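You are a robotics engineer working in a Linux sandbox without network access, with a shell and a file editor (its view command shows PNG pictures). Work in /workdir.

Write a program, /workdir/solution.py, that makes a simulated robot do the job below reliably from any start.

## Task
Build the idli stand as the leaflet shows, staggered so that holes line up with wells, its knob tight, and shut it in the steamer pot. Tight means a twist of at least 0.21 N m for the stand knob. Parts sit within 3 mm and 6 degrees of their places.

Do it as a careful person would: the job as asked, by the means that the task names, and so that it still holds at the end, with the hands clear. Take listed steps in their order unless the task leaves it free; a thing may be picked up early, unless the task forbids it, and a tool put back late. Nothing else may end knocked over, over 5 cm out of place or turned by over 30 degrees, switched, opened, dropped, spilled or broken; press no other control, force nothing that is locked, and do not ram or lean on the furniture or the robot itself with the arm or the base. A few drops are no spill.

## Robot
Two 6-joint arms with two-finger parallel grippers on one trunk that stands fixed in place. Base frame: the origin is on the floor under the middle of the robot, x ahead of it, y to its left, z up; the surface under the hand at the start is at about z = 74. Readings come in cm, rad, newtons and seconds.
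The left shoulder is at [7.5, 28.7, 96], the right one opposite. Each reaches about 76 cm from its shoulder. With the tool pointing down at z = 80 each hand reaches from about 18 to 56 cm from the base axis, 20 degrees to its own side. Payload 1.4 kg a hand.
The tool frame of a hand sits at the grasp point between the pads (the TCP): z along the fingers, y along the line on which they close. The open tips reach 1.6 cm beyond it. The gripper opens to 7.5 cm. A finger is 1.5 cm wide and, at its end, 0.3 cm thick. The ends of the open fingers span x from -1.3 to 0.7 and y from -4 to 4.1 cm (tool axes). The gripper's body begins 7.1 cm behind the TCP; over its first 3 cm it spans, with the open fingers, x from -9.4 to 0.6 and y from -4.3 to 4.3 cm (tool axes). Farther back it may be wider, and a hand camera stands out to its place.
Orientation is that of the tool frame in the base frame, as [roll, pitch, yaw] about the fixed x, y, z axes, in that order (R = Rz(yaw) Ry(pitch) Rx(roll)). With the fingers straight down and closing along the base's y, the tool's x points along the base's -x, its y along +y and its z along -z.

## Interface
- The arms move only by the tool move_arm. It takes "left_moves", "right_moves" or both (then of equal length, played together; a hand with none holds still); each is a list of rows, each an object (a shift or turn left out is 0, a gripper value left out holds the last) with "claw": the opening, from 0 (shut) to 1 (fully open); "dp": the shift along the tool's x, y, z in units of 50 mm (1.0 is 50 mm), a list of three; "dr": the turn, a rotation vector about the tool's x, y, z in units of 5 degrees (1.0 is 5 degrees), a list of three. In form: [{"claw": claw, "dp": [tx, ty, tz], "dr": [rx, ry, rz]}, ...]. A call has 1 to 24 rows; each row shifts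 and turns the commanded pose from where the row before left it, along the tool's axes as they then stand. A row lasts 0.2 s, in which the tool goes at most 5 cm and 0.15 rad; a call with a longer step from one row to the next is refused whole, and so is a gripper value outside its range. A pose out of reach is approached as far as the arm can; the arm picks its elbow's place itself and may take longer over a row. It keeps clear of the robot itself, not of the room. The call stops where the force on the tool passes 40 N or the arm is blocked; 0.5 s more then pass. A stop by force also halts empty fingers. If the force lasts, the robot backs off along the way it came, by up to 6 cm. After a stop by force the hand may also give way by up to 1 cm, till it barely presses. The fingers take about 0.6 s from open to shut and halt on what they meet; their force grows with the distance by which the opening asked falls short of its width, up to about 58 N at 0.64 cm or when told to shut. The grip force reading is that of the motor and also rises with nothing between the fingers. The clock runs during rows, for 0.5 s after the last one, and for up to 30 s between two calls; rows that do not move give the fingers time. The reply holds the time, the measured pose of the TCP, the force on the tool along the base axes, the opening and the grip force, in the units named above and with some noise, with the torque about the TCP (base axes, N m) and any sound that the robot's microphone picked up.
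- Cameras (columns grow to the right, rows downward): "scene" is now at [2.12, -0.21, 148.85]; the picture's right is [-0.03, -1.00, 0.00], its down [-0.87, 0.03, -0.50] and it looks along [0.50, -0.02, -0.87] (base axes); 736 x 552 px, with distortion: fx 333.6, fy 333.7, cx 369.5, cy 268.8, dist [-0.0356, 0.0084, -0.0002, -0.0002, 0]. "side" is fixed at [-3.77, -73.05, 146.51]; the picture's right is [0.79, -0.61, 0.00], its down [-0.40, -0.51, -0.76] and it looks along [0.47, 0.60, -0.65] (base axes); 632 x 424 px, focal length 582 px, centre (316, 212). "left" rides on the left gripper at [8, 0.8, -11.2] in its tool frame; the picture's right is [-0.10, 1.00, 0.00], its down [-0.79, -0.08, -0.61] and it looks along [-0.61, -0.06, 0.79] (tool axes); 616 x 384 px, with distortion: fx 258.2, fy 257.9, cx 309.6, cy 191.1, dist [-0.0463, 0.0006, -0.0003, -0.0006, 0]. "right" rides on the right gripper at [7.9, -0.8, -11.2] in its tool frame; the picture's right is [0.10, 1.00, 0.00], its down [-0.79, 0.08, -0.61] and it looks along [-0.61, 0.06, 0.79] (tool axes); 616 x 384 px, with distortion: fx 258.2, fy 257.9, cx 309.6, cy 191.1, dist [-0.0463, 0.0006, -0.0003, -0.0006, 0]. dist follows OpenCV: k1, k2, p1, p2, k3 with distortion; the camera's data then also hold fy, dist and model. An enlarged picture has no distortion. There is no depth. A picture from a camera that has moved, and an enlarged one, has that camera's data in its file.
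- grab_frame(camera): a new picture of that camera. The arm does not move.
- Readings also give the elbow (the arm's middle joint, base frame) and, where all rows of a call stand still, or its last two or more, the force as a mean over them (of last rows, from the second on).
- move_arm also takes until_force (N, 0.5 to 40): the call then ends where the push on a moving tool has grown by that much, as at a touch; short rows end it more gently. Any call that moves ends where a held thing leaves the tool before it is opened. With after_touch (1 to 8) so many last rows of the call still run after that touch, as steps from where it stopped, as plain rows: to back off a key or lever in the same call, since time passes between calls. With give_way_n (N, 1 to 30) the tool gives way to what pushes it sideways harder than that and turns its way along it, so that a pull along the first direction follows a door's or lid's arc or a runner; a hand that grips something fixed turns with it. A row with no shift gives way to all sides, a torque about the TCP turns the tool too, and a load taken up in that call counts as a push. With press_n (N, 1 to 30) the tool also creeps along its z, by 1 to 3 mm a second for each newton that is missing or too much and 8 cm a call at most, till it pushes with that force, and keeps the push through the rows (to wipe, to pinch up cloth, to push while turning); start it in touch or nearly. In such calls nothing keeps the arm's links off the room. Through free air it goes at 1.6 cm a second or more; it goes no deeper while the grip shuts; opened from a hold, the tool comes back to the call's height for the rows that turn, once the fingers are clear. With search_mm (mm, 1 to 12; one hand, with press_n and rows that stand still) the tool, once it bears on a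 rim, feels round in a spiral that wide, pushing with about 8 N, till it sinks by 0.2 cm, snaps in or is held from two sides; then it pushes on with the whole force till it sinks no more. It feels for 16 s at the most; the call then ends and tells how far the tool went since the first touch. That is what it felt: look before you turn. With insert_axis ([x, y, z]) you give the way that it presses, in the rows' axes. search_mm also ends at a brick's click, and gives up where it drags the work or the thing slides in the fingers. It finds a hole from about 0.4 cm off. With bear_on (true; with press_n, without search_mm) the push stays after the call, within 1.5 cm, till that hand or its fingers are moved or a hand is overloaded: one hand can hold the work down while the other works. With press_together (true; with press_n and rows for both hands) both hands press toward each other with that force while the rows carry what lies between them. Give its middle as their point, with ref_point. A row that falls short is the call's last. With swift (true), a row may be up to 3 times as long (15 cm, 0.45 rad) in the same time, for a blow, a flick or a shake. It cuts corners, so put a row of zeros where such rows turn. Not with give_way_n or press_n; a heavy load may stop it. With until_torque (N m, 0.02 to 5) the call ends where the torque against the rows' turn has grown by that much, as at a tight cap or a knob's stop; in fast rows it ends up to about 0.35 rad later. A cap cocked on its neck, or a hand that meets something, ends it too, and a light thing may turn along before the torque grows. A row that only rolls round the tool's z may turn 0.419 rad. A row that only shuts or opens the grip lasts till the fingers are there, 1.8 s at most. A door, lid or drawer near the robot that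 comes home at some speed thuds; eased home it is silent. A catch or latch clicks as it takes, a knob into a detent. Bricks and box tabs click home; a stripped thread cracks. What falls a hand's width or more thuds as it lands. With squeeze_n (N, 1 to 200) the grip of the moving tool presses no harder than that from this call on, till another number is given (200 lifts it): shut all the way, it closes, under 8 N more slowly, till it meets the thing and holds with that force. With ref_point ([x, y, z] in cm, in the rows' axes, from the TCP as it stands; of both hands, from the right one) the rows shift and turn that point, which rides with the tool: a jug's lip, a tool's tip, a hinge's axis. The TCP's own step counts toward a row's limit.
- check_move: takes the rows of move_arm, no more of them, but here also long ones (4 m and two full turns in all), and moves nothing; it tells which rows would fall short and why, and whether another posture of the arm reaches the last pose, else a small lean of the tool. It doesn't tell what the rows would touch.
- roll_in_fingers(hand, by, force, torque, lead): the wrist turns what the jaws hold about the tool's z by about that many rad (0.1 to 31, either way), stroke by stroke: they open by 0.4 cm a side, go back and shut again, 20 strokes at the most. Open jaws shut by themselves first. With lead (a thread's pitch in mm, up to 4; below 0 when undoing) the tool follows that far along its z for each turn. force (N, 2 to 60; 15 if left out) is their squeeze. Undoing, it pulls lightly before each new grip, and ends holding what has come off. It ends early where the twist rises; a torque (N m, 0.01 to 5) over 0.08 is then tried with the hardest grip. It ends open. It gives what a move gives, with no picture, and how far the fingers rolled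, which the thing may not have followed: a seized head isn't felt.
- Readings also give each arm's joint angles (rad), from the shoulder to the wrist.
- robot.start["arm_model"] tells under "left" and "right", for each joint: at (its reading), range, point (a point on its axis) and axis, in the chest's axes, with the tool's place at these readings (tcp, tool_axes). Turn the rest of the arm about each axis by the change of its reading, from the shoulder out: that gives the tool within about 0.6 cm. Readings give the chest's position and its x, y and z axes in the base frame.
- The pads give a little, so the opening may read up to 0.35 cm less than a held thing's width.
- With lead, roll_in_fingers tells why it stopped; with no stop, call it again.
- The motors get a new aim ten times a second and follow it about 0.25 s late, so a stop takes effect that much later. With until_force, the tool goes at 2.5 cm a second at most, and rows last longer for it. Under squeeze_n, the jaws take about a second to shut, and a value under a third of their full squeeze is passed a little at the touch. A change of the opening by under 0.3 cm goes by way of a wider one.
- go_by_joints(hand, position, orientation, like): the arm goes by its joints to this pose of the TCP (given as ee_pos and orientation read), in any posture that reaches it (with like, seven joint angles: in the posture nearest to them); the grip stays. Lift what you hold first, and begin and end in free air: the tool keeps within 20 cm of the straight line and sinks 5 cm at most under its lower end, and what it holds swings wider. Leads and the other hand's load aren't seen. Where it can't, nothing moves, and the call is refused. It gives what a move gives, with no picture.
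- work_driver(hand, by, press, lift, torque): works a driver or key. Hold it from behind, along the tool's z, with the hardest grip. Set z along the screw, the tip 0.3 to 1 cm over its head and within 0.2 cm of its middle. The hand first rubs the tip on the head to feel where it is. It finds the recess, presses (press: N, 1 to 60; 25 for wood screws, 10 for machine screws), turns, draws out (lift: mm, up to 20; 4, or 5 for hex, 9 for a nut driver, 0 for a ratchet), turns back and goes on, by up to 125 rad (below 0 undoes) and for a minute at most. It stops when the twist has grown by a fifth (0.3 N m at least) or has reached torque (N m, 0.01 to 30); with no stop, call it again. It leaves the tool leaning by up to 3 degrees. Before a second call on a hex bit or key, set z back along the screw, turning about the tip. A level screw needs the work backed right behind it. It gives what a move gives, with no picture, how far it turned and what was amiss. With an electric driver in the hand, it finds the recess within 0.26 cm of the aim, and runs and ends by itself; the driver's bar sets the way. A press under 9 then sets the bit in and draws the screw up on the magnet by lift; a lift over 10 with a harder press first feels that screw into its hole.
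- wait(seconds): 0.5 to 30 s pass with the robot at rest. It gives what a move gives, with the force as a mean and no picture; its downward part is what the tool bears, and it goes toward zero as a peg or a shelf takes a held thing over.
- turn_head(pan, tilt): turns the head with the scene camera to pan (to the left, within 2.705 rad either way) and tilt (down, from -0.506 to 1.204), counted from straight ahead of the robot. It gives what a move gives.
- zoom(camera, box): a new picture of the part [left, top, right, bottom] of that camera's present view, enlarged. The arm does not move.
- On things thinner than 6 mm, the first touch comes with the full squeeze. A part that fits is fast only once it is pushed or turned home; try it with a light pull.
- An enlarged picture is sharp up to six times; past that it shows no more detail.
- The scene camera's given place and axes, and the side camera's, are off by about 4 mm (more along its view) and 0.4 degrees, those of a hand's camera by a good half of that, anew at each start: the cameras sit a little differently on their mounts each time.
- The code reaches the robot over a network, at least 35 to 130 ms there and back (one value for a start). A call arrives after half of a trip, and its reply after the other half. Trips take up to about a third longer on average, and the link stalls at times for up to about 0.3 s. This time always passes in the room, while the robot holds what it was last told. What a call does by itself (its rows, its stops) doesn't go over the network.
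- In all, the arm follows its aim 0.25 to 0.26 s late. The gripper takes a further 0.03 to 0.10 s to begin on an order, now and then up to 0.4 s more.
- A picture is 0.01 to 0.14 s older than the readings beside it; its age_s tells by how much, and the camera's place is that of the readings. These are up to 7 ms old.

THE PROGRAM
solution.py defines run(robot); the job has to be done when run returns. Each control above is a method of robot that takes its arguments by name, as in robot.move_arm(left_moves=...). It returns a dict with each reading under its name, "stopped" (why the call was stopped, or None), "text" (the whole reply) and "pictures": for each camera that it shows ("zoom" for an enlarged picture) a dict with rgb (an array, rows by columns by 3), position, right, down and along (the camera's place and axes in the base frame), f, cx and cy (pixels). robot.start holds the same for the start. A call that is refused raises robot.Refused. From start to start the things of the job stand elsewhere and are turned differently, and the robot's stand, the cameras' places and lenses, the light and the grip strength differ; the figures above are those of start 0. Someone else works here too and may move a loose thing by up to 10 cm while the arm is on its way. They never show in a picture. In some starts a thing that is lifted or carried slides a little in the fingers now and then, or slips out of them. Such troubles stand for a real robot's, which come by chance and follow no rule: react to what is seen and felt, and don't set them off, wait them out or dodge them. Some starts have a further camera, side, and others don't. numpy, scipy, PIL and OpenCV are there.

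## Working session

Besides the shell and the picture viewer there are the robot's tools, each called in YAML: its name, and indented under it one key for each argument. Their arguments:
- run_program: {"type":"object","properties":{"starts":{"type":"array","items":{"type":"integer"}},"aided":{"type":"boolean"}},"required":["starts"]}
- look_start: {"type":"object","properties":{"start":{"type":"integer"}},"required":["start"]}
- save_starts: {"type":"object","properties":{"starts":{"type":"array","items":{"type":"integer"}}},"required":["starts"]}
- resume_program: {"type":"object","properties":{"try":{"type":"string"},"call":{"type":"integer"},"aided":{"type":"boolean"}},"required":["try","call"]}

Start 0 reads:
time: 0.0
left_ee_pos: [25.89, 8.47, 98.83]
left_orientation: [-3.135, -0.002, 3.138]
left_force: [0.0, 1.2, -0.4]
left_wrist_torque: [-0.02, 0.0, -0.01]
left_gripper_width: 7.47
left_finger_force: 0.1
left_joint angles: [0.723, 0.199, 0.0, 1.574, 1.365, 1.566, 0.719]
left_elbow: [11.5, 25.21, 121.98]
right_ee_pos: [28.45, -17.51, 99.76]
right_orientation: [3.138, 0.002, 3.141]
right_force: [0.7, -0.4, -0.8]
right_wrist_torque: [0.0, 0.03, 0.01]
right_gripper_width: 7.5
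right_finger_force: 0.1
right_joint angles: [0.433, 0.089, 0.0, 1.662, 1.388, 1.567, 0.433]
right_elbow: [10.15, -28.32, 122.18]
chest position: [0.01, 0.01, 96.01]
chest axes: [[1.0, 0.0, 0.0], [0.0, 1.0, 0.0], [0.0, 0.0, 1.0]]
head pan, tilt: [-0.03, 1.047]
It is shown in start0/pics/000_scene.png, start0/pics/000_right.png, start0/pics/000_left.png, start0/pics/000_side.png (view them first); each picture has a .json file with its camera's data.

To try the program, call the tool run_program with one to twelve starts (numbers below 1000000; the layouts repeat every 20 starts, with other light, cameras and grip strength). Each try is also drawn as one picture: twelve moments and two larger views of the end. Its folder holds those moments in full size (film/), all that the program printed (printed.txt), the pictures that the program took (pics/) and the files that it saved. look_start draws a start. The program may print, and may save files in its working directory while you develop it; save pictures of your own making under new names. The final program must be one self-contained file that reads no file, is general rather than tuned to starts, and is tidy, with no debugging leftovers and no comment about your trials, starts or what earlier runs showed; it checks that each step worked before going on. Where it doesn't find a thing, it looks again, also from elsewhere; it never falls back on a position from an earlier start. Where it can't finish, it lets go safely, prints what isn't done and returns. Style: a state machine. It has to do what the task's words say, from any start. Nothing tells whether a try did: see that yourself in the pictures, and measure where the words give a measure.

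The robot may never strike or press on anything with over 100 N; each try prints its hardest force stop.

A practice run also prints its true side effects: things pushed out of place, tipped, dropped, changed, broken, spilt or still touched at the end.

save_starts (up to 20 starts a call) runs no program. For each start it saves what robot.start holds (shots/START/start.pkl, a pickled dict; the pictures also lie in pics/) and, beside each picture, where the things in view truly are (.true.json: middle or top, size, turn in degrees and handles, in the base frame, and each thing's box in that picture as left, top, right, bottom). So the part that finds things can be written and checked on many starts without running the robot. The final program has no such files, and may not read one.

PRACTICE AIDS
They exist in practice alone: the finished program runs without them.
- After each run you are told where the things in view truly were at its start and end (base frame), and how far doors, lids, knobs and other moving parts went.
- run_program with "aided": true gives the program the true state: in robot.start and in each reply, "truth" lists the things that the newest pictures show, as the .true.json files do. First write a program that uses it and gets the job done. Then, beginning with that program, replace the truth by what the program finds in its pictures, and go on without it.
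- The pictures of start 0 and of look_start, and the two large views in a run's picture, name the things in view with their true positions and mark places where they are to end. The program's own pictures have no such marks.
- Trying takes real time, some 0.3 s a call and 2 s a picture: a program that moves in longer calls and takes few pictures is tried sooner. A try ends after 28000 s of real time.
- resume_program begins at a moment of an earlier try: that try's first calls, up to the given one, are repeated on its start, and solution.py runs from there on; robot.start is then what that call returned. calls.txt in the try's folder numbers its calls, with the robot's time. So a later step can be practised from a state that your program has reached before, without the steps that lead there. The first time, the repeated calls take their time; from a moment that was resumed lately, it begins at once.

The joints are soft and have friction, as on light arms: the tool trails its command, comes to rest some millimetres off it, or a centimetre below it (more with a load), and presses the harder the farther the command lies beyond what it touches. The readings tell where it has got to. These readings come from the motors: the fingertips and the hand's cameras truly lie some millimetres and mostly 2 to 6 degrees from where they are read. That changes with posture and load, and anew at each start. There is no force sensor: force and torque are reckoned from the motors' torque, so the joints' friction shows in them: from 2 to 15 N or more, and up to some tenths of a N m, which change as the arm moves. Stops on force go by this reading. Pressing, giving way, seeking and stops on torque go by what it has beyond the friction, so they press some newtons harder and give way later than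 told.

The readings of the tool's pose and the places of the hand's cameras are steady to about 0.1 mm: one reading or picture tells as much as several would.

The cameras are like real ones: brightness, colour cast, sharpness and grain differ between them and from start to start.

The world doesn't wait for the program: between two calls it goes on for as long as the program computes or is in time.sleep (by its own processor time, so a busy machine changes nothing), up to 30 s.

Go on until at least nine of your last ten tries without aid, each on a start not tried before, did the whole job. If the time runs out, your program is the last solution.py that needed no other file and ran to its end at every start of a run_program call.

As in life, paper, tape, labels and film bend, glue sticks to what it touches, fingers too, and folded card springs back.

```bash
cd /workdir; ls -laR . | head -50; for f in start0/pics/*.json; do echo $f; cat $f; echo; done; nproc; free -g; python3 -c "import numpy, scipy, cv2, PIL, sys; print(sys.version, numpy.__version__, scipy.__version__, cv2.__version__)"
```

```text
.:
total 16
drwxr-xr-x  4 agent agent 4096 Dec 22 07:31 .
drwxr-xr-x 22 root  root  4096 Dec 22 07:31 ..
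drwxr-xr-x  2 agent agent 4096 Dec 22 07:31 pics
drwxr-xr-x  3 agent agent 4096 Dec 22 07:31 start0

./pics:
total 8
drwxr-xr-x 2 agent agent 4096 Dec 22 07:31 .
drwxr-xr-x 4 agent agent 4096 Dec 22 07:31 ..

./start0:
total 12
drwxr-xr-x 3 agent agent 4096 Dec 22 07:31 .
drwxr-xr-x 4 agent agent 4096 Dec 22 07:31 ..
drwxr-xr-x 2 agent agent 4096 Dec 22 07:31 pics

./start0/pics:
total 1612
drwxr-xr-x 2 agent agent   4096 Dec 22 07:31 .
drwxr-xr-x 3 agent agent   4096 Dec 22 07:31 ..
-rw-r--r-- 1 agent agent    275 Jan  1  1970 000_left.json
-rw-r--r-- 1 agent agent 317559 Jan  1  1970 000_left.png
-rw-r--r-- 1 agent agent    276 Jan  1  1970 000_right.json
-rw-r--r-- 1 agent agent 356717 Jan  1  1970 000_right.png
-rw-r--r-- 1 agent agent    276 Jan  1  1970 000_scene.json
-rw-r--r-- 1 agent agent 529806 Jan  1  1970 000_scene.png
-rw-r--r-- 1 agent agent    193 Jan  1  1970 000_side.json
-rw-r--r-- 1 agent agent 410936 Jan  1  1970 000_side.png
start0/pics/000_left.json
{"position": [18.04, 9.39, 110.13], "right": [0.0997, 0.995, -0.0082], "down": [0.787, -0.0739, 0.6125], "along": [0.6089, -0.0676, -0.7904], "f": 258.2, "cx": 309.6, "cy": 191.1, "fy": 257.9, "dist": [-0.0463, 0.0006, -0.0003, -0.0006, 0], "model": "radial", "age_s": 0.092}
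start0/pics/000_right.json
{"position": [20.48, -18.34, 110.86], "right": [-0.099, 0.9951, 0.0025], "down": [0.7855, 0.0766, 0.6141], "along": [0.6109, 0.0627, -0.7892], "f": 258.2, "cx": 309.6, "cy": 191.1, "fy": 257.9, "dist": [-0.0463, 0.0006, -0.0003, -0.0006, 0], "model": "radial", "age_s": 0.089}
start0/pics/000_scene.json
{"position": [2.12, -0.21, 148.85], "right": [-0.0303, -0.9995, 0.0], "down": [-0.8659, 0.0262, -0.4995], "along": [0.4993, -0.0151, -0.8663], "f": 333.6, "cx": 369.5, "cy": 268.8, "fy": 333.7, "dist": [-0.0356, 0.0084, -0.0002, -0.0002, 0], "model": "radial", "age_s": 0.097}
start0/pics/000_side.json
{"position": [-3.77, -73.05, 146.51], "right": [0.7892, -0.6142, 0.0], "down": [-0.3989, -0.5126, -0.7603], "along": [0.467, 0.6, -0.6495], "f": 582.5, "cx": 316.0, "cy": 212.0, "age_s": 0.097}
2
               total        used        free      shared  buff/cache   available
Mem:               3           0           3           0           0           3
Swap:              0           0           0
3.13.15 (main, Aug  5 2026, 12:25:43) [GCC 15.3.0] 2.3.5 1.16.1 4.12.0
```

View /workdir/start0/pics/000_scene.png

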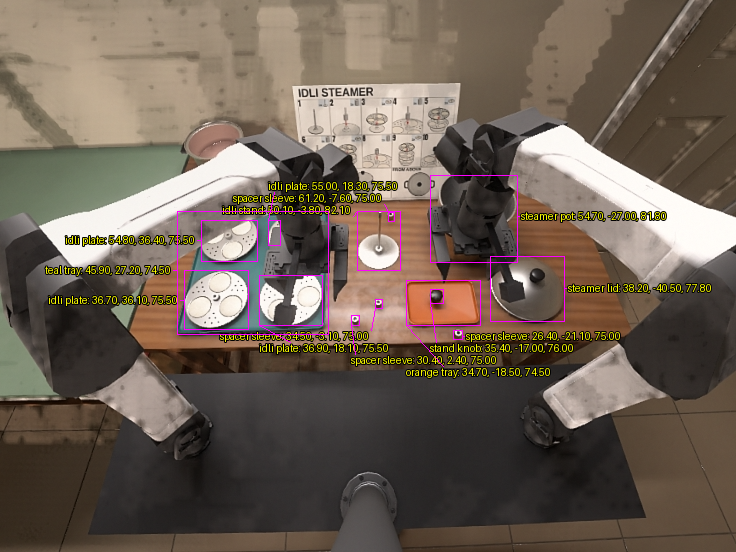

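View /workdir/start0/pics/000_right.png

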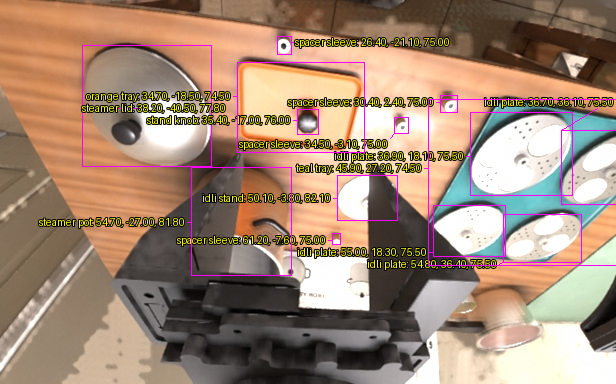

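View /workdir/start0/pics/000_left.png

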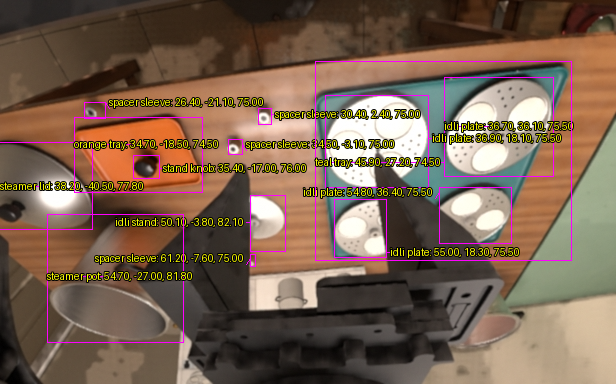

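View /workdir/start0/pics/000_side.png

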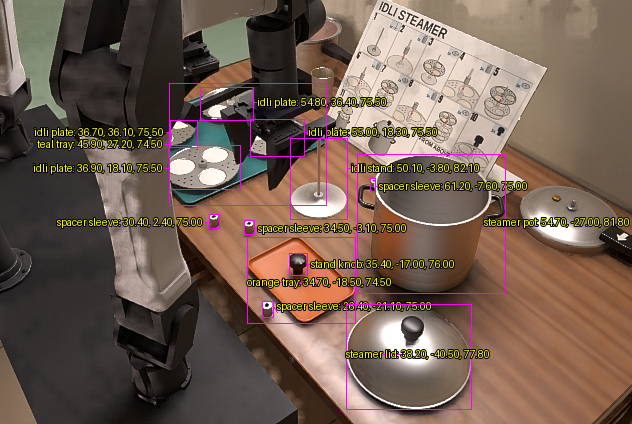

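save_starts:
  starts: [0,1,2,3,4,5,6,7,8,9,10,11,12,13,14,15,16,17,18,19]

```text
shots/0: start.pkl, pics/000_scene.true.json, pics/000_right.true.json, pics/000_left.true.json, pics/000_side.true.json
shots/1: start.pkl, pics/000_scene.true.json, pics/000_right.true.json, pics/000_left.true.json, pics/000_side.true.json
shots/2: start.pkl, pics/000_scene.true.json, pics/000_right.true.json, pics/000_left.true.json, pics/000_side.true.json
shots/3: start.pkl, pics/000_scene.true.json, pics/000_right.true.json, pics/000_left.true.json, pics/000_side.true.json
shots/4: start.pkl, pics/000_scene.true.json, pics/000_right.true.json, pics/000_left.true.json, pics/000_side.true.json
shots/5: start.pkl, pics/000_scene.true.json, pics/000_right.true.json, pics/000_left.true.json, pics/000_side.true.json
shots/6: start.pkl, pics/000_scene.true.json, pics/000_right.true.json, pics/000_left.true.json, pics/000_side.true.json
shots/7: start.pkl, pics/000_scene.true.json, pics/000_right.true.json, pics/000_left.true.json, pics/000_side.true.json
shots/8: start.pkl, pics/000_scene.true.json, pics/000_right.true.json, pics/000_left.true.json, pics/000_side.true.json
shots/9: start.pkl, pics/000_scene.true.json, pics/000_right.true.json, pics/000_left.true.json, pics/000_side.true.json
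shots/10: start.pkl, pics/000_scene.true.json, pics/000_right.true.json, pics/000_left.true.json, pics/000_side.true.json
shots/11: start.pkl, pics/000_scene.true.json, pics/000_right.true.json, pics/000_left.true.json, pics/000_side.true.json
shots/12: start.pkl, pics/000_scene.true.json, pics/000_right.true.json, pics/000_left.true.json, pics/000_side.true.json
shots/13: start.pkl, pics/000_scene.true.json, pics/000_right.true.json, pics/000_left.true.json, pics/000_side.true.json
shots/14: start.pkl, pics/000_scene.true.json, pics/000_right.true.json, pics/000_left.true.json, pics/000_side.true.json
shots/15: start.pkl, pics/000_scene.true.json, pics/000_right.true.json, pics/000_left.true.json, pics/000_side.true.json
shots/16: start.pkl, pics/000_scene.true.json, pics/000_right.true.json, pics/000_left.true.json, pics/000_side.true.json
shots/17: start.pkl, pics/000_scene.true.json, pics/000_right.true.json, pics/000_left.true.json, pics/000_side.true.json
shots/18: start.pkl, pics/000_scene.true.json, pics/000_right.true.json, pics/000_left.true.json, pics/000_side.true.json
shots/19: start.pkl, pics/000_scene.true.json, pics/000_right.true.json, pics/000_left.true.json, pics/000_side.true.json
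```

```bash
cd /workdir; ls -R shots/0; cat shots/0/pics/000_scene.true.json; echo; python3 -c "
import pickle
s=pickle.load(open('shots/0/start.pkl','rb'))
for k,v in s.items():
    if k=='pictures':
        for c,p in v.items(): print(c,{a:(b if a!='rgb' else b.shape) for a,b in p.items()})
    else: print(k,':',v)
"
```

```text
shots/0:
pics
start.pkl

shots/0/pics:
000_left.json
000_left.png
000_left.true.json
000_right.json
000_right.png
000_right.true.json
000_scene.json
000_scene.png
000_scene.true.json
000_side.json
000_side.png
000_side.true.json
{"time_s": 0.0, "things": [{"name": "idli stand", "centre": [50.1, -3.8, 82.1], "size": [11.2, 11.2, 16.3], "yaw": 79.0, "tilt": 0, "foot_top_z": [74.0, 90.3], "box": [357, 211, 400, 270]}, {"name": "spacer sleeve", "centre": [34.5, -3.1, 75.0], "size": [1.6, 1.6, 2.0], "yaw": -71.0, "tilt": 0, "foot_top_z": [74.0, 76.0], "box": [375, 299, 382, 308]}, {"name": "idli plate", "centre": [36.7, 36.1, 75.5], "size": [15.3, 15.3, 2.3], "yaw": -89.0, "tilt": 0, "foot_top_z": [74.4, 76.7], "box": [184, 270, 248, 329]}, {"name": "spacer sleeve", "centre": [26.4, -21.1, 75.0], "size": [1.6, 1.6, 2.0], "yaw": -155.0, "tilt": 0, "foot_top_z": [74.0, 76.0], "box": [453, 330, 462, 339]}, {"name": "idli plate", "centre": [36.9, 18.1, 75.5], "size": [15.3, 15.3, 2.3], "yaw": -64.0, "tilt": 0, "foot_top_z": [74.4, 76.7], "box": [259, 275, 322, 325]}, {"name": "spacer sleeve", "centre": [61.2, -7.6, 75.0], "size": [1.6, 1.6, 2.0], "yaw": -143.0, "tilt": 0, "foot_top_z": [74.0, 76.0], "box": [388, 212, 394, 221]}, {"name": "idli plate", "centre": [54.8, 36.4, 75.5], "size": [15.3, 15.3, 2.3], "yaw": -129.0, "tilt": 0, "foot_top_z": [74.4, 76.7], "box": [201, 220, 257, 261]}, {"name": "spacer sleeve", "centre": [30.4, 2.4, 75.0], "size":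 [1.6, 1.6, 2.0], "yaw": -115.0, "tilt": 0, "foot_top_z": [74.0, 76.0], "box": [351, 315, 359, 325]}, {"name": "idli plate", "centre": [55.0, 18.3, 75.5], "size": [15.3, 15.3, 2.3], "yaw": -79.0, "tilt": 0, "foot_top_z": [74.4, 76.7], "box": [268, 220, 280, 245]}, {"name": "steamer pot", "centre": [54.7, -27.0, 81.8], "size": [23.9, 18.2, 15.5], "yaw": -45.0, "tilt": 0, "foot_top_z": [74.0, 89.5], "box": [430, 175, 517, 262]}, {"name": "steamer lid", "centre": [38.2, -40.5, 77.8], "size": [18.2, 18.2, 7.7], "yaw": -90.0, "tilt": 0, "foot_top_z": [74.0, 81.7], "box": [490, 256, 564, 321]}, {"name": "stand knob", "centre": [35.4, -17.0, 76.0], "size": [3.0, 3.0, 3.3], "yaw": -104.0, "tilt": 0, "foot_top_z": [74.4, 77.7], "box": [430, 289, 443, 303]}, {"name": "orange tray", "centre": [34.7, -18.5, 74.5], "size": [17.0, 11.5, 1.1], "yaw": -90.0, "tilt": 0, "foot_top_z": [74.0, 75.1], "box": [406, 280, 480, 325]}, {"name": "teal tray", "centre": [45.9, 27.2, 74.5], "size": [35.0, 35.0, 1.1], "yaw": -89.0, "tilt": 0, "foot_top_z": [74.0, 75.1], "box": [177, 211, 328, 334]}]}
stopped : None
text : time: 0.0
left_ee_pos: [25.89, 8.47, 98.83]
left_orientation: [-3.135, -0.002, 3.138]
left_force: [0.0, 1.2, -0.4]
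left_wrist_torque: [-0.02, 0.0, -0.01]
left_gripper_width: 7.47
left_finger_force: 0.1
left_joint angles: [0.723, 0.199, 0.0, 1.574, 1.365, 1.566, 0.719]
left_elbow: [11.5, 25.21, 121.98]
right_ee_pos: [28.45, -17.51, 99.76]
right_orientation: [3.138, 0.002, 3.141]
right_force: [0.7, -0.4, -0.8]
right_wrist_torque: [0.0, 0.03, 0.01]
right_gripper_width: 7.5
right_finger_force: 0.1
right_joint angles: [0.433, 0.089, 0.0, 1.662, 1.388, 1.567, 0.433]
right_elbow: [10.15, -28.32, 122.18]
chest position: [0.01, 0.01, 96.01]
chest axes: [[1.0, 0.0, 0.0], [0.0, 1.0, 0.0], [0.0, 0.0, 1.0]]
head pan, tilt: [-0.03, 1.047]
time : 0.0
left_ee_pos : [25.89, 8.47, 98.83]
left_orientation : [-3.135, -0.002, 3.138]
left_force : [0.0, 1.2, -0.4]
left_wrist_torque : [-0.02, 0.0, -0.01]
left_gripper_width : 7.47
left_finger_force : 0.1
left_joint angles : [0.723, 0.199, 0.0, 1.574, 1.365, 1.566, 0.719]
left_elbow : [11.5, 25.21, 121.98]
right_ee_pos : [28.45, -17.51, 99.76]
right_orientation : [3.138, 0.002, 3.141]
right_force : [0.7, -0.4, -0.8]
right_wrist_torque : [0.0, 0.03, 0.01]
right_gripper_width : 7.5
right_finger_force : 0.1
right_joint angles : [0.433, 0.089, 0.0, 1.662, 1.388, 1.567, 0.433]
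right_elbow : [10.15, -28.32, 122.18]
chest position : [0.01, 0.01, 96.01]
chest axes : [[1.0, 0.0, 0.0], [0.0, 1.0, 0.0], [0.0, 0.0, 1.0]]
head pan, tilt : [-0.03, 1.047]
scene {'position': array([  2.12,  -0.21, 148.85]), 'right': array([-0.0303, -0.9995,  0.    ]), 'down': array([-0.8659,  0.0262, -0.4995]), 'along': array([ 0.4993, -0.0151, -0.8663]), 'f': 333.6, 'cx': 369.5, 'cy': 268.8, 'fy': 333.7, 'dist': array([-0.0356,  0.0084, -0.0002, -0.0002,  0.    ]), 'model': 'radial', 'age_s': 0.097, 'rgb': (552, 736, 3)}
right {'position': array([ 20.48, -18.34, 110.86]), 'right': array([-0.099 ,  0.9951,  0.0025]), 'down': array([0.7855, 0.0766, 0.6141]), 'along': array([ 0.6109,  0.0627, -0.7892]), 'f': 258.2, 'cx': 309.6, 'cy': 191.1, 'fy': 257.9, 'dist': array([-0.0463,  0.0006, -0.0003, -0.0006,  0.    ]), 'model': 'radial', 'age_s': 0.089, 'rgb': (384, 616, 3)}
left {'position': array([ 18.04,   9.39, 110.13]), 'right': array([ 0.0997,  0.995 , -0.0082]), 'down': array([ 0.787 , -0.0739,  0.6125]), 'along': array([ 0.6089, -0.0676, -0.7904]), 'f': 258.2, 'cx': 309.6, 'cy': 191.1, 'fy': 257.9, 'dist': array([-0.0463,  0.0006, -0.0003, -0.0006,  0.    ]), 'model': 'radial', 'age_s': 0.092, 'rgb': (384, 616, 3)}
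side {'position': array([ -3.77, -73.05, 146.51]), 'right': array([ 0.7892, -0.6142,  0.    ]), 'down': array([-0.3989, -0.5126, -0.7603]), 'along': array([ 0.467 ,  0.6   , -0.6495]), 'f': 582.5, 'cx': 316.0, 'cy': 212.0, 'age_s': 0.097, 'rgb': (424, 632, 3)}
arm_model : {'left': {'at': [0.72257, 0.19809, 0.0, 1.57481, 1.3652, 1.56521, 0.71942], 'range': [[-2.58309, 3.01942], [-1.53589, 2.05949], [0.0, 0.0], [0.03491, 3.05433], [-1.53589, 1.53589], [0.03491, 3.10669], [-2.05949, 2.05949]], 'point': [[6.0, 30.0, -4.09], [7.5, 28.68, 0.0], [7.5, 28.68, 0.0], [11.4, 25.24, 25.88], [30.3, 8.57, 26.84], [33.29, 5.94, 19.45], [30.32, 8.53, 15.91]], 'axis': [[0.0, 0.0, -1.0], [0.6614, 0.7501, 0.0], [0.0, 0.0, 0.0], [0.6614, 0.7501, 0.0], [0.6614, 0.7501, 0.0], [0.7501, -0.6614, 0.0033], [0.0011, 0.0063, 1.0]], 'slides': [False, False, False, False, False, False, False], 'tcp': [25.9, 8.46, 2.82], 'tool_axes': [[-1.0, 0.0033, 0.0011], [0.0032, 1.0, -0.0063], [-0.0011, -0.0063, -1.0]]}, 'right': {'at': [0.43319, 0.08971, 0.0, 1.6619, 1.38719, 1.56731, 0.43267], 'range': [[-2.58309, 3.01942], [-1.53589, 2.05949], [0.0, 0.0], [0.03491, 3.05433], [-1.53589, 1.53589], [0.03491, 3.10669], [-2.05949, 2.05949]], 'point': [[6.0, -30.0, -4.09], [7.81, -29.16, 0.0], [7.81, -29.16, 0.0], [9.96, -28.17, 26.29], [32.81, -17.6, 27.79], [36.42, -15.93, 20.4], [32.84, -17.58, 16.86]], 'axis': [[0.0, 0.0, 1.0], [-0.4198, 0.9076, 0.0], [0.0, 0.0, 0.0], [-0.4198, 0.9076, 0.0], [-0.4198, 0.9076, 0.0], [-0.9076, -0.4198, -0.0028], [0.0011, 0.0043, -1.0]], 'slides': [False, False, False, False, False, False, False], 'tcp': [28.45, -17.52, 3.76], 'tool_axes': [[-1.0, -0.0005, -0.0011], [-0.0005, 1.0, 0.0043], [0.0011, 0.0043, -1.0]]}}
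```

```bash
cd /workdir; mkdir -p tools v; cat > tools/sheet.py <<'E'
import pickle,sys,cv2,numpy as np
def load(i): return pickle.load(open(f'shots/{i}/start.pkl','rb'))
for g in range(0,20,4):
    ims=[]
    for i in range(g,g+4):
        im=load(i)['pictures']['scene']['rgb'][40:400,90:660].copy()
        im=cv2.resize(im,None,fx=1.6,fy=1.6,interpolation=cv2.INTER_CUBIC)
        cv2.putText(im,str(i),(5,25),0,1,(255,255,0),2)
        ims.append(im)
    cv2.imwrite(f'v/sheet{g}.png',np.vstack([np.hstack(ims[:2]),np.hstack(ims[2:])])[...,::-1])
E
python3 tools/sheet.py; python3 -c "
import json,pickle,glob
for i in range(20):
    s=pickle.load(open(f'shots/{i}/start.pkl','rb'))
    T={}
    for f in glob.glob(f'shots/{i}/pics/*.true.json'):
        for t in json.load(open(f))['things']:
            T[(t['name'],tuple(t['centre']))]=t
    print('==',i,list(s['pictures']),s['left_ee_pos'],s['right_ee_pos'],s['pictures']['scene']['position'],s['head pan, tilt'])
    for n in sorted(set(k[0] for k in T)):
        L=[t for k,t in T.items() if k[0]==n]
        print('  ',n,L[0]['size'],L[0]['foot_top_z'],[(t['centre'][0],t['centre'][1],int(t['yaw'])) for t in L], set(tuple(t['size']) for t in L) if len(set(tuple(t['size']) for t in L))>1 else '')
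"
```

```text
== 0 ['scene', 'right', 'left', 'side'] [25.89, 8.47, 98.83] [28.45, -17.51, 99.76] [  2.12  -0.21 148.85] [-0.03, 1.047]
   idli plate [15.3, 15.3, 2.3] [74.4, 76.7] [(36.7, 36.1, -89), (36.9, 18.1, -64), (54.8, 36.4, -129), (55.0, 18.3, -79)] 
   idli stand [11.2, 11.2, 16.3] [74.0, 90.3] [(50.1, -3.8, 79)] 
   orange tray [17.0, 11.5, 1.1] [74.0, 75.1] [(34.7, -18.5, -90)] 
   spacer sleeve [1.6, 1.6, 2.0] [74.0, 76.0] [(34.5, -3.1, -71), (26.4, -21.1, -155), (61.2, -7.6, -143), (30.4, 2.4, -115)] 
   stand knob [3.0, 3.0, 3.3] [74.4, 77.7] [(35.4, -17.0, -104)] 
   steamer lid [18.2, 18.2, 7.7] [74.0, 81.7] [(38.2, -40.5, -90)] 
   steamer pot [23.9, 18.2, 15.5] [74.0, 89.5] [(54.7, -27.0, -45)] 
   teal tray [35.0, 35.0, 1.1] [74.0, 75.1] [(45.9, 27.2, -89)] 
== 1 ['scene', 'right', 'left', 'side'] [27.17, 3.07, 96.21] [33.35, -25.29, 96.18] [  1.75  -2.04 148.8 ] [-0.312, 1.054]
   idli plate [15.3, 15.3, 2.3] [74.4, 76.7] [(32.8, 24.0, -93), (31.8, 6.0, -68), (50.8, 23.1, -133), (49.9, 5.0, -83)] 
   idli stand [11.2, 11.2, 16.3] [74.0, 90.3] [(45.0, -13.8, -1)] 
   leaflet [42.0, 19.3, 26.5] [74.0, 100.5] [(72.3, -13.8, -90)] 
   orange tray [17.0, 11.5, 1.1] [74.0, 75.1] [(29.7, -28.5, -90)] 
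   spacer sleeve [1.6, 1.6, 2.0] [74.0, 76.0] [(23.2, -13.9, 116), (36.5, -9.0, -84), (29.3, -15.1, 170), (27.2, -40.1, -3)] 
   stand knob [3.0, 3.0, 3.3] [74.0, 77.3] [(21.2, -31.0, -94)] 
   steamer lid [18.2, 18.2, 7.7] [74.0, 81.7] [(33.2, -50.5, -90)] 
   steamer pot [23.9, 18.2, 15.5] [74.0, 89.5] [(49.7, -37.0, -45)] 
   teal tray [35.0, 35.0, 1.1] [74.0, 75.1] [(41.3, 14.5, -93)] 
== 2 ['scene', 'right', 'left', 'side'] [27.29, 1.98, 96.24] [29.43, -25.86, 96.15] [  1.86  -1.75 148.82] [-0.264, 1.052]
   idli plate [15.3, 15.3, 2.3] [74.4, 76.7] [(32.1, 24.4, -92), (31.4, 6.3, -67), (57.2, 30.5, -98), (49.5, 5.6, -82)] 
   idli stand [11.2, 11.2, 16.3] [74.0, 90.3] [(47.9, -14.3, 173)] 
   orange tray [17.0, 11.5, 1.1] [74.0, 75.1] [(28.2, -30.3, -92)] 
   spacer sleeve [1.6, 1.6, 2.0] [74.0, 76.0] [(24.0, -8.5, 149), (25.9, -19.0, 74), (35.5, -10.8, 166), (38.3, -6.2, -99)] 
   stand knob [3.0, 3.0, 3.3] [74.0, 77.3] [(37.6, -18.6, 156)] 
   steamer lid [18.2, 18.2, 7.7] [74.0, 81.7] [(33.2, -50.5, -90)] 
   steamer pot [23.9, 18.2, 15.5] [74.0, 89.5] [(49.7, -37.0, -45)] 
   teal tray [35.0, 35.0, 1.1] [74.0, 75.1] [(40.8, 15.0, -92)] 
== 3 ['scene', 'right', 'left', 'side'] [30.23, 14.38, 96.13] [30.29, -14.05, 96.22] [2.4900e+00 9.0000e-02 1.4925e+02] [0.014, 0.991]
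   idli plate [15.3, 15.3, 2.3] [74.4, 76.7] [(47.0, 39.9, -91), (46.6, 21.8, -66), (65.1, 39.6, -131), (64.7, 21.5, -81)] 
   idli stand [11.2, 11.2, 16.3] [74.0, 90.3] [(47.3, 3.8, 5)] 
   orange tray [17.0, 11.5, 1.1] [74.0, 75.1] [(44.7, -13.5, -90)] 
   spacer sleeve [1.6, 1.6, 2.0] [74.0, 76.0] [(37.6, -10.6, -61), (36.1, -22.2, 161), (60.0, 2.3, -139), (43.7, -25.4, 113)] 
   stand knob [3.0, 3.0, 3.3] [74.0, 77.3] [(37.2, 3.9, 168)] 
   steamer lid [18.2, 18.2, 7.7] [73.7, 83.2] [(47.6, -33.9, -90)] 
   steamer pot [23.9, 18.2, 15.5] [74.0, 89.5] [(64.7, -22.0, -45)] 
   teal tray [35.0, 35.0, 1.1] [74.0, 75.1] [(55.9, 30.7, -91)] 
== 4 ['scene', 'right', 'left', 'side'] [25.34, 10.21, 102.25] [30.55, -13.27, 96.04] [  2.09  -0.84 148.86] [-0.126, 1.045]
   idli plate [15.3, 15.3, 2.3] [74.4, 76.7] [(31.0, 31.9, -90), (31.0, 13.8, -65), (49.1, 31.9, -130), (49.1, 13.8, -80)] 
   idli stand [11.2, 11.2, 16.3] [74.0, 90.3] [(44.1, -4.9, -89)] 
   leaflet [42.0, 19.3, 26.5] [74.0, 100.5] [(72.4, -2.6, -87)] 
   orange tray [17.0, 11.5, 1.1] [74.0, 75.1] [(29.7, -18.5, -90)] 
   spacer sleeve [1.6, 1.6, 2.0] [74.0, 76.0] [(56.1, -3.7, -36), (33.6, -5.7, 133), (27.9, -31.3, -114)] 
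   stand knob [3.0, 3.0, 3.3] [74.0, 77.3] [(23.4, -8.9, 53)] 
   steamer lid [18.2, 18.2, 7.7] [74.0, 81.7] [(33.2, -40.5, -90)] 
   steamer pot [23.9, 18.2, 15.5] [74.0, 89.5] [(49.7, -27.0, -45)] 
   teal tray [35.0, 35.0, 1.1] [74.0, 75.1] [(40.1, 22.9, -90)] 
== 5 ['scene', 'right', 'left', 'side'] [29.16, 16.2, 101.98] [26.87, -45.29, 100.71] [  2.22  -0.64 148.97] [-0.094, 1.03]
   idli plate [15.3, 15.3, 2.3] [74.4, 76.7] [(35.6, 36.6, -88), (36.1, 18.5, -63), (53.7, 37.0, -128), (54.2, 19.0, -78)] 
   idli stand [11.2, 11.2, 16.3] [74.0, 90.3] [(57.0, 2.0, 177)] 
   orange tray [17.0, 11.5, 1.1] [74.0, 75.1] [(32.3, -17.6, -90)] 
   spacer sleeve [1.6, 1.6, 2.0] [74.0, 76.0] [(26.0, -0.1, -138), (31.0, -3.5, -76), (37.1, 0.1, -104), (45.8, -5.5, 112)] 
   stand knob [3.0, 3.0, 3.3] [74.0, 77.3] [(50.3, -7.7, 82)] 
   steamer lid [18.2, 18.2, 7.7] [74.0, 81.7] [(38.2, -40.5, -90)] 
   steamer pot [23.9, 18.2, 15.5] [74.0, 89.5] [(54.7, -27.0, -45)] 
   teal tray [35.0, 35.0, 1.1] [74.0, 75.1] [(44.9, 27.8, -88)] 
== 6 ['scene', 'right', 'left', 'side'] [27.19, 3.31, 96.2] [35.61, -26.2, 96.18] [  1.85  -1.73 148.79] [-0.262, 1.054]
   idli plate [15.3, 15.3, 2.3] [74.4, 76.7] [(36.4, 25.0, -94), (35.3, 6.9, -69), (54.5, 23.9, -134), (53.3, 5.8, -84)] 
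   idli stand [11.2, 11.2, 16.3] [74.0, 90.3] [(51.6, -13.3, -82)] 
   leaflet [42.0, 19.3, 26.5] [74.0, 100.5] [(77.2, -13.6, -91)] 
   orange tray [17.0, 11.5, 1.1] [74.0, 75.1] [(33.7, -28.9, -89)] 
   spacer sleeve [1.6, 1.6, 2.0] [74.4, 76.4] [(32.9, -33.4, -35), (35.7, -23.8, -28), (36.4, -6.0, 48), (61.4, -18.6, 26)] 
   stand knob [3.0, 3.0, 3.3] [74.0, 77.3] [(32.8, -13.1, -24)] 
   steamer lid [18.2, 18.2, 7.7] [74.0, 81.7] [(38.2, -50.5, -90)] 
   steamer pot [23.9, 18.2, 15.5] [74.0, 89.5] [(54.7, -37.0, -45)] 
   teal tray [35.0, 35.0, 1.1] [74.0, 75.1] [(44.9, 15.4, -94)] 
== 7 ['scene', 'right', 'left', 'side'] [26.92, 45.09, 96.04] [28.76, -17.0, 99.65] [  2.85  -1.25 149.8 ] [-0.166, 0.913]
   idli plate [15.3, 15.3, 2.3] [74.4, 76.7] [(35.1, 35.3, -89), (35.5, 17.2, -64), (53.2, 35.6, -129), (53.6, 17.5, -79)] 
   idli stand [11.2, 11.2, 16.3] [74.0, 90.3] [(52.8, -3.6, 170)] 
   orange tray [17.0, 11.5, 1.1] [74.0, 75.1] [(34.7, -18.5, -90)] 
   spacer sleeve [1.6, 1.6, 2.0] [74.0, 76.0] [(36.1, -29.8, 49), (34.7, -15.2, 116), (31.9, 0.8, -73), (28.8, -6.6, 179)] 
   stand knob [3.0, 3.0, 3.3] [74.0, 77.3] [(38.7, -0.1, -121)] 
   steamer lid [18.2, 18.2, 7.7] [74.0, 81.7] [(38.2, -40.5, -90)] 
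   steamer pot [23.9, 18.2, 15.5] [74.0, 89.5] [(54.7, -27.0, -45)] 
   teal tray [35.0, 35.0, 1.1] [74.0, 75.1] [(44.4, 26.4, -89)] 
== 8 ['scene', 'right', 'left', 'side'] [26.63, 5.99, 100.21] [33.03, -21.58, 96.17] [  1.68  -1.2  148.52] [-0.188, 1.096]
   idli plate [15.3, 15.3, 2.3] [74.4, 76.7] [(26.3, 30.5, -91), (25.9, 12.4, -66), (44.4, 30.2, -131), (44.0, 12.1, -81)] 
   idli stand [11.2, 11.2, 16.3] [74.0, 90.3] [(39.0, -7.3, -8)] 
   leaflet [42.0, 19.3, 26.5] [74.0, 100.5] [(67.0, -7.1, -90)] 
   orange tray [17.0, 11.5, 1.1] [74.0, 75.1] [(23.3, -23.6, -95)] 
   spacer sleeve [1.6, 1.6, 2.0] [74.0, 76.0] [(19.8, -8.4, 18), (23.1, -14.1, -50), (49.9, -9.9, 154), (24.9, -30.8, -79)] 
   stand knob [3.0, 3.0, 3.3] [74.0, 77.3] [(27.6, -1.6, 161)] 
   steamer lid [18.2, 18.2, 7.7] [74.0, 81.7] [(28.2, -45.5, -90)] 
   steamer pot [23.9, 18.2, 15.5] [74.0, 89.5] [(44.7, -32.0, -45)] 
   teal tray [35.0, 35.0, 1.1] [74.0, 75.1] [(35.1, 21.3, -91)] 
== 9 ['scene', 'right', 'left', 'side'] [31.07, 12.16, 96.18] [34.68, -18.73, 96.14] [  2.1   -0.76 148.87] [-0.113, 1.044]
   idli plate [15.3, 15.3, 2.3] [74.4, 76.7] [(31.6, 32.1, -90), (29.3, 13.7, -84), (49.7, 32.1, -130), (49.8, 14.0, -80)] 
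   idli stand [11.2, 11.2, 16.3] [74.0, 90.3] [(45.8, -3.8, 170)] 
   leaflet [42.0, 19.3, 26.5] [74.0, 100.5] [(71.9, -2.1, -91)] 
   orange tray [17.0, 11.5, 1.1] [74.0, 75.1] [(29.7, -18.5, -90)] 
   paste cup [5.6, 5.6, 7.2] [74.0, 81.2] [(69.7, 26.5, -90)] 
   spacer sleeve [1.6, 1.6, 2.0] [74.0, 76.0] [(29.8, -0.9, -8), (56.4, -5.4, 161), (24.0, -2.0, 50), (35.4, -0.3, 120)] 
   stand knob [3.0, 3.0, 3.3] [74.4, 77.7] [(30.6, -17.2, 167)] 
   steamer lid [18.2, 18.2, 7.7] [74.0, 81.7] [(33.2, -40.5, -90)] 
   steamer pot [23.9, 18.2, 15.5] [74.0, 89.5] [(49.7, -27.0, -45)] 
   teal tray [35.0, 35.0, 1.1] [74.0, 75.1] [(40.7, 23.0, -90)] 
== 10 ['scene', 'right', 'left', 'side'] [34.89, 18.37, 96.12] [30.1, -14.36, 96.05] [  2.05  -0.69 148.81] [-0.105, 1.054]
   idli plate [15.3, 15.3, 2.3] [74.4, 76.7] [(35.9, 34.9, -88), (36.6, 16.8, -63), (54.0, 35.5, -128), (54.7, 17.4, -78)] 
   idli stand [11.2, 11.2, 16.3] [74.0, 90.3] [(49.3, -1.6, -84)] 
   orange tray [17.0, 11.5, 1.1] [74.0, 75.1] [(34.7, -18.5, -90)] 
   paste cup [5.6, 5.6, 7.2] [74.0, 81.2] [(74.7, 26.5, -90)] 
   spacer sleeve [1.6, 1.6, 2.0] [74.0, 76.0] [(28.1, -25.5, 114), (33.2, 3.0, -136), (31.8, -6.3, -102), (35.8, -1.4, -179)] 
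   stand knob [3.0, 3.0, 3.3] [74.0, 77.3] [(31.5, -32.0, 126)] 
   steamer lid [18.2, 18.2, 7.7] [74.0, 81.7] [(38.2, -40.5, -90)] 
   steamer pot [23.9, 18.2, 15.5] [74.0, 89.5] [(54.7, -27.0, -45)] 
   teal tray [35.0, 35.0, 1.1] [74.0, 75.1] [(45.3, 26.1, -88)] 
== 11 ['scene', 'right', 'left', 'side'] [26.94, 4.19, 96.23] [31.21, -23.89, 101.74] [  1.65  -1.55 148.57] [-0.243, 1.089]
   idli plate [15.3, 15.3, 2.3] [74.4, 76.7] [(25.3, 26.1, -86), (26.4, 8.0, -61), (45.8, 28.9, 91), (44.5, 9.1, -76)] 
   idli stand [11.2, 11.2, 16.3] [74.0, 90.3] [(46.9, -9.9, 171)] 
   leaflet [42.0, 19.3, 26.5] [74.0, 100.5] [(67.1, -13.0, -88)] 
   orange tray [17.0, 11.5, 1.1] [74.0, 75.1] [(24.5, -25.6, -90)] 
   paste cup [5.6, 5.6, 7.2] [74.0, 81.2] [(64.7, 16.5, -90)] 
   spacer sleeve [1.6, 1.6, 2.0] [74.0, 76.0] [(25.4, -9.9, -8), (36.0, -9.6, 152), (32.4, -11.1, 104), (24.6, -5.4, -13)] 
   stand knob [3.0, 3.0, 3.3] [74.0, 77.3] [(35.4, -18.6, 20)] 
   steamer lid [18.2, 18.2, 7.7] [74.0, 81.7] [(28.2, -50.5, -90)] 
   steamer pot [23.9, 18.2, 15.5] [74.0, 89.5] [(44.7, -37.0, -45)] 
   teal tray [35.0, 35.0, 1.1] [74.0, 75.1] [(34.9, 17.6, -86)] 
== 12 ['scene', 'right', 'left', 'side'] [32.35, 22.66, 99.15] [26.9, -4.11, 96.19] [  2.05   1.17 148.88] [0.175, 1.044]
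   idli plate [15.3, 15.3, 2.3] [74.4, 76.7] [(37.9, 45.3, -91), (37.7, 27.2, -66), (56.0, 45.1, -131), (55.8, 27.0, -81)] 
   idli stand [11.2, 11.2, 16.3] [74.0, 90.3] [(35.5, 8.7, 83)] 
   orange tray [17.0, 11.5, 1.1] [74.0, 75.1] [(34.7, -8.5, -90)] 
   spacer sleeve [1.6, 1.6, 2.0] [74.0, 76.0] [(33.7, -20.6, 26), (26.2, 5.7, 74), (26.4, -5.9, 161), (54.3, 2.3, -155)] 
   stand knob [3.0, 3.0, 3.3] [74.0, 77.3] [(26.4, 1.7, -1)] 
   steamer lid [18.2, 18.2, 7.7] [73.7, 83.2] [(37.6, -29.0, -93)] 
   steamer pot [23.9, 18.2, 15.5] [74.0, 89.5] [(54.7, -17.0, -45)] 
   teal tray [35.0, 35.0, 1.1] [74.0, 75.1] [(46.8, 36.2, -91)] 
== 13 ['scene', 'right', 'left', 'side'] [31.37, 11.06, 96.09] [30.42, -13.8, 96.11] [  1.97  -0.91 148.75] [-0.138, 1.061]
   idli plate [15.3, 15.3, 2.3] [74.4, 76.7] [(37.4, 32.1, -93), (36.6, 14.0, -68), (55.8, 38.0, 101), (54.6, 13.1, -83)] 
   idli stand [11.2, 11.2, 16.3] [74.0, 90.3] [(48.1, -9.3, -91)] 
   orange tray [17.0, 11.5, 1.1] [74.0, 75.1] [(34.7, -23.5, -90)] 
   spacer sleeve [1.6, 1.6, 2.0] [74.0, 76.0] [(61.1, -10.7, -146), (33.7, -4.6, -162), (38.3, -10.1, 89)] 
   stand knob [3.0, 3.0, 3.3] [74.0, 77.3] [(26.8, -17.7, 45)] 
   steamer lid [18.2, 18.2, 7.7] [74.0, 81.7] [(36.3, -45.1, -88)] 
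   steamer pot [23.9, 18.2, 15.5] [74.0, 89.5] [(54.7, -32.0, -45)] 
   teal tray [35.0, 35.0, 1.1] [74.0, 75.1] [(46.0, 22.6, -93)] 
== 14 ['scene', 'right', 'left', 'side'] [32.74, 22.02, 96.13] [28.31, -43.04, 95.82] [  2.21   0.19 148.94] [0.026, 1.033]
   idli plate [15.3, 15.3, 2.3] [74.4, 76.7] [(36.4, 41.4, -93), (35.5, 23.3, -68), (54.5, 40.5, -133), (53.6, 22.4, -83)] 
   idli stand [11.2, 11.2, 16.3] [74.0, 90.3] [(51.0, 5.2, 78)] 
   orange tray [17.0, 11.5, 1.1] [74.0, 75.1] [(33.2, -15.4, -94)] 
   spacer sleeve [1.6, 1.6, 2.0] [74.0, 76.0] [(44.1, -4.3, 132), (38.5, 8.1, -11), (38.4, -3.8, -158), (28.5, -0.3, 48)] 
   stand knob [3.0, 3.0, 3.3] [74.4, 77.7] [(29.0, -14.9, 70)] 
   steamer lid [18.2, 18.2, 7.7] [74.0, 81.7] [(38.2, -35.5, -90)] 
   steamer pot [23.9, 18.2, 15.5] [74.0, 89.5] [(54.7, -22.0, -45)] 
   teal tray [35.0, 35.0, 1.1] [74.0, 75.1] [(45.0, 31.9, -93)] 
== 15 ['scene', 'right', 'left', 'side'] [27.06, 4.1, 96.22] [31.12, -24.28, 96.18] [  1.54  -1.71 148.51] [-0.272, 1.1]
   idli plate [15.3, 15.3, 2.3] [74.4, 76.7] [(25.0, 24.4, -90), (25.1, 6.3, -65), (43.1, 24.4, -130), (43.2, 6.3, -80)] 
   idli stand [11.2, 11.2, 16.3] [74.0, 90.3] [(39.9, -11.8, 173)] 
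   leaflet [42.0, 19.3, 26.5] [74.0, 100.5] [(67.1, -14.1, -90)] 
   orange tray [17.0, 11.5, 1.1] [74.0, 75.1] [(23.7, -29.9, -91)] 
   paste cup [5.6, 5.6, 7.2] [74.0, 81.2] [(64.7, 16.5, -90)] 
   spacer sleeve [1.6, 1.6, 2.0] [74.0, 76.0] [(19.7, -9.4, -114), (48.8, -19.2, -85), (53.1, -15.5, 144), (29.2, -16.3, -158)] 
   stand knob [3.0, 3.0, 3.3] [74.0, 77.3] [(22.8, -15.6, 46)] 
   steamer lid [18.2, 18.2, 7.7] [74.0, 81.7] [(28.2, -50.5, -90)] 
   steamer pot [23.9, 18.2, 15.5] [74.0, 89.5] [(44.7, -37.0, -45)] 
   teal tray [35.0, 35.0, 1.1] [74.0, 75.1] [(34.1, 15.3, -90)] 
== 16 ['scene', 'right', 'left', 'side'] [28.76, 16.99, 101.57] [31.61, -10.25, 96.14] [  2.28   0.15 149.  ] [0.021, 1.025]
   idli plate [15.3, 15.3, 2.3] [74.4, 76.7] [(35.2, 40.2, -89), (35.5, 22.1, -64), (53.3, 40.5, -129), (53.6, 22.4, -79)] 
   idli stand [11.2, 11.2, 16.3] [74.0, 90.3] [(55.5, 0.4, -179)] 
   orange tray [17.0, 11.5, 1.1] [74.0, 75.1] [(34.7, -13.5, -90)] 
   spacer sleeve [1.6, 1.6, 2.0] [74.0, 76.0] [(29.8, -29.5, -35), (40.3, -2.5, -92), (41.5, 2.8, 77), (30.4, -18.7, 150)] 
   stand knob [3.0, 3.0, 3.3] [74.0, 77.3] [(31.8, 2.2, 173)] 
   steamer lid [18.2, 18.2, 7.7] [73.7, 83.2] [(37.9, -34.1, -91)] 
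   steamer pot [23.9, 18.2, 15.5] [74.0, 89.5] [(54.7, -22.0, -45)] 
   teal tray [35.0, 35.0, 1.1] [74.0, 75.1] [(44.4, 31.3, -89)] 
== 17 ['scene', 'right', 'left', 'side'] [26.61, 6.78, 96.16] [34.7, -18.27, 96.18] [  1.87  -1.55 148.78] [-0.234, 1.058]
   idli plate [15.3, 15.3, 2.3] [74.4, 76.7] [(38.1, 27.2, -91), (37.7, 9.1, -66), (56.2, 26.7, -131), (55.7, 8.6, -81)] 
   idli stand [11.2, 11.2, 16.3] [74.0, 90.3] [(47.1, -11.0, -77)] 
   leaflet [42.0, 19.3, 26.5] [74.0, 100.5] [(76.2, -13.5, -90)] 
   orange tray [17.0, 11.5, 1.1] [74.0, 75.1] [(34.7, -28.5, -90)] 
   spacer sleeve [1.6, 1.6, 2.0] [74.0, 76.0] [(27.6, -26.1, 148), (33.5, -4.6, -133), (36.6, -9.0, 144), (31.8, -11.6, 46)] 
   stand knob [3.0, 3.0, 3.3] [74.0, 77.3] [(26.8, -18.9, -142)] 
   steamer lid [18.2, 18.2, 7.7] [74.0, 81.7] [(38.2, -50.5, -90)] 
   steamer pot [23.9, 18.2, 15.5] [74.0, 89.5] [(54.7, -37.0, -45)] 
   teal tray [35.0, 35.0, 1.1] [74.0, 75.1] [(46.9, 17.9, -91)] 
== 18 ['scene', 'right', 'left', 'side'] [26.9, 4.67, 96.1] [34.28, -19.54, 96.04] [  1.86  -1.6  148.78] [-0.243, 1.058]
   idli plate [15.3, 15.3, 2.3] [74.4, 76.7] [(37.7, 25.7, -92), (37.1, 7.6, -67), (55.8, 25.1, -132), (55.2, 7.0, -82)] 
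   idli stand [11.2, 11.2, 16.3] [74.0, 90.3] [(48.7, -14.0, -90)] 
   leaflet [42.0, 19.3, 26.5] [74.0, 100.5] [(76.9, -13.1, -89)] 
   orange tray [17.0, 11.5, 1.1] [74.0, 75.1] [(34.7, -28.5, -90)] 
   spacer sleeve [1.6, 1.6, 2.0] [74.0, 76.0] [(35.6, -8.8, -139), (62.2, -11.1, 110), (57.4, -4.5, -9), (28.5, -15.9, -47)] 
   stand knob [3.0, 3.0, 3.3] [74.4, 77.7] [(31.5, -30.3, 42)] 
   steamer lid [18.2, 18.2, 7.7] [74.0, 81.7] [(38.2, -50.5, -90)] 
   steamer pot [23.9, 18.2, 15.5] [74.0, 89.5] [(54.7, -37.0, -45)] 
   teal tray [35.0, 35.0, 1.1] [74.0, 75.1] [(46.5, 16.4, -92)] 
== 19 ['scene', 'right', 'left', 'side'] [27.36, 0.78, 96.24] [31.54, -23.69, 101.46] [  1.87  -1.51 148.76] [-0.23, 1.061]
   idli plate [15.3, 15.3, 2.3] [74.4, 76.7] [(30.2, 29.5, -88), (30.9, 11.4, -63), (48.3, 30.2, -128), (49.0, 12.1, -78)] 
   idli stand [11.2, 11.2, 16.3] [74.0, 90.3] [(47.1, -8.3, 160)] 
   orange tray [17.0, 11.5, 1.1] [74.0, 75.1] [(28.6, -24.1, -91)] 
   spacer sleeve [1.6, 1.6, 2.0] [74.0, 76.0] [(35.1, -11.3, 2), (34.4, -3.9, -41), (29.2, -20.2, -155)] 
   stand knob [3.0, 3.0, 3.3] [74.0, 77.3] [(27.3, -11.5, 111)] 
   steamer lid [18.2, 18.2, 7.7] [74.0, 81.7] [(33.2, -45.5, -90)] 
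   steamer pot [23.9, 18.2, 15.5] [74.0, 89.5] [(49.7, -32.0, -45)] 
   teal tray [35.0, 35.0, 1.1] [74.0, 75.1] [(39.6, 20.8, -88)] 
```

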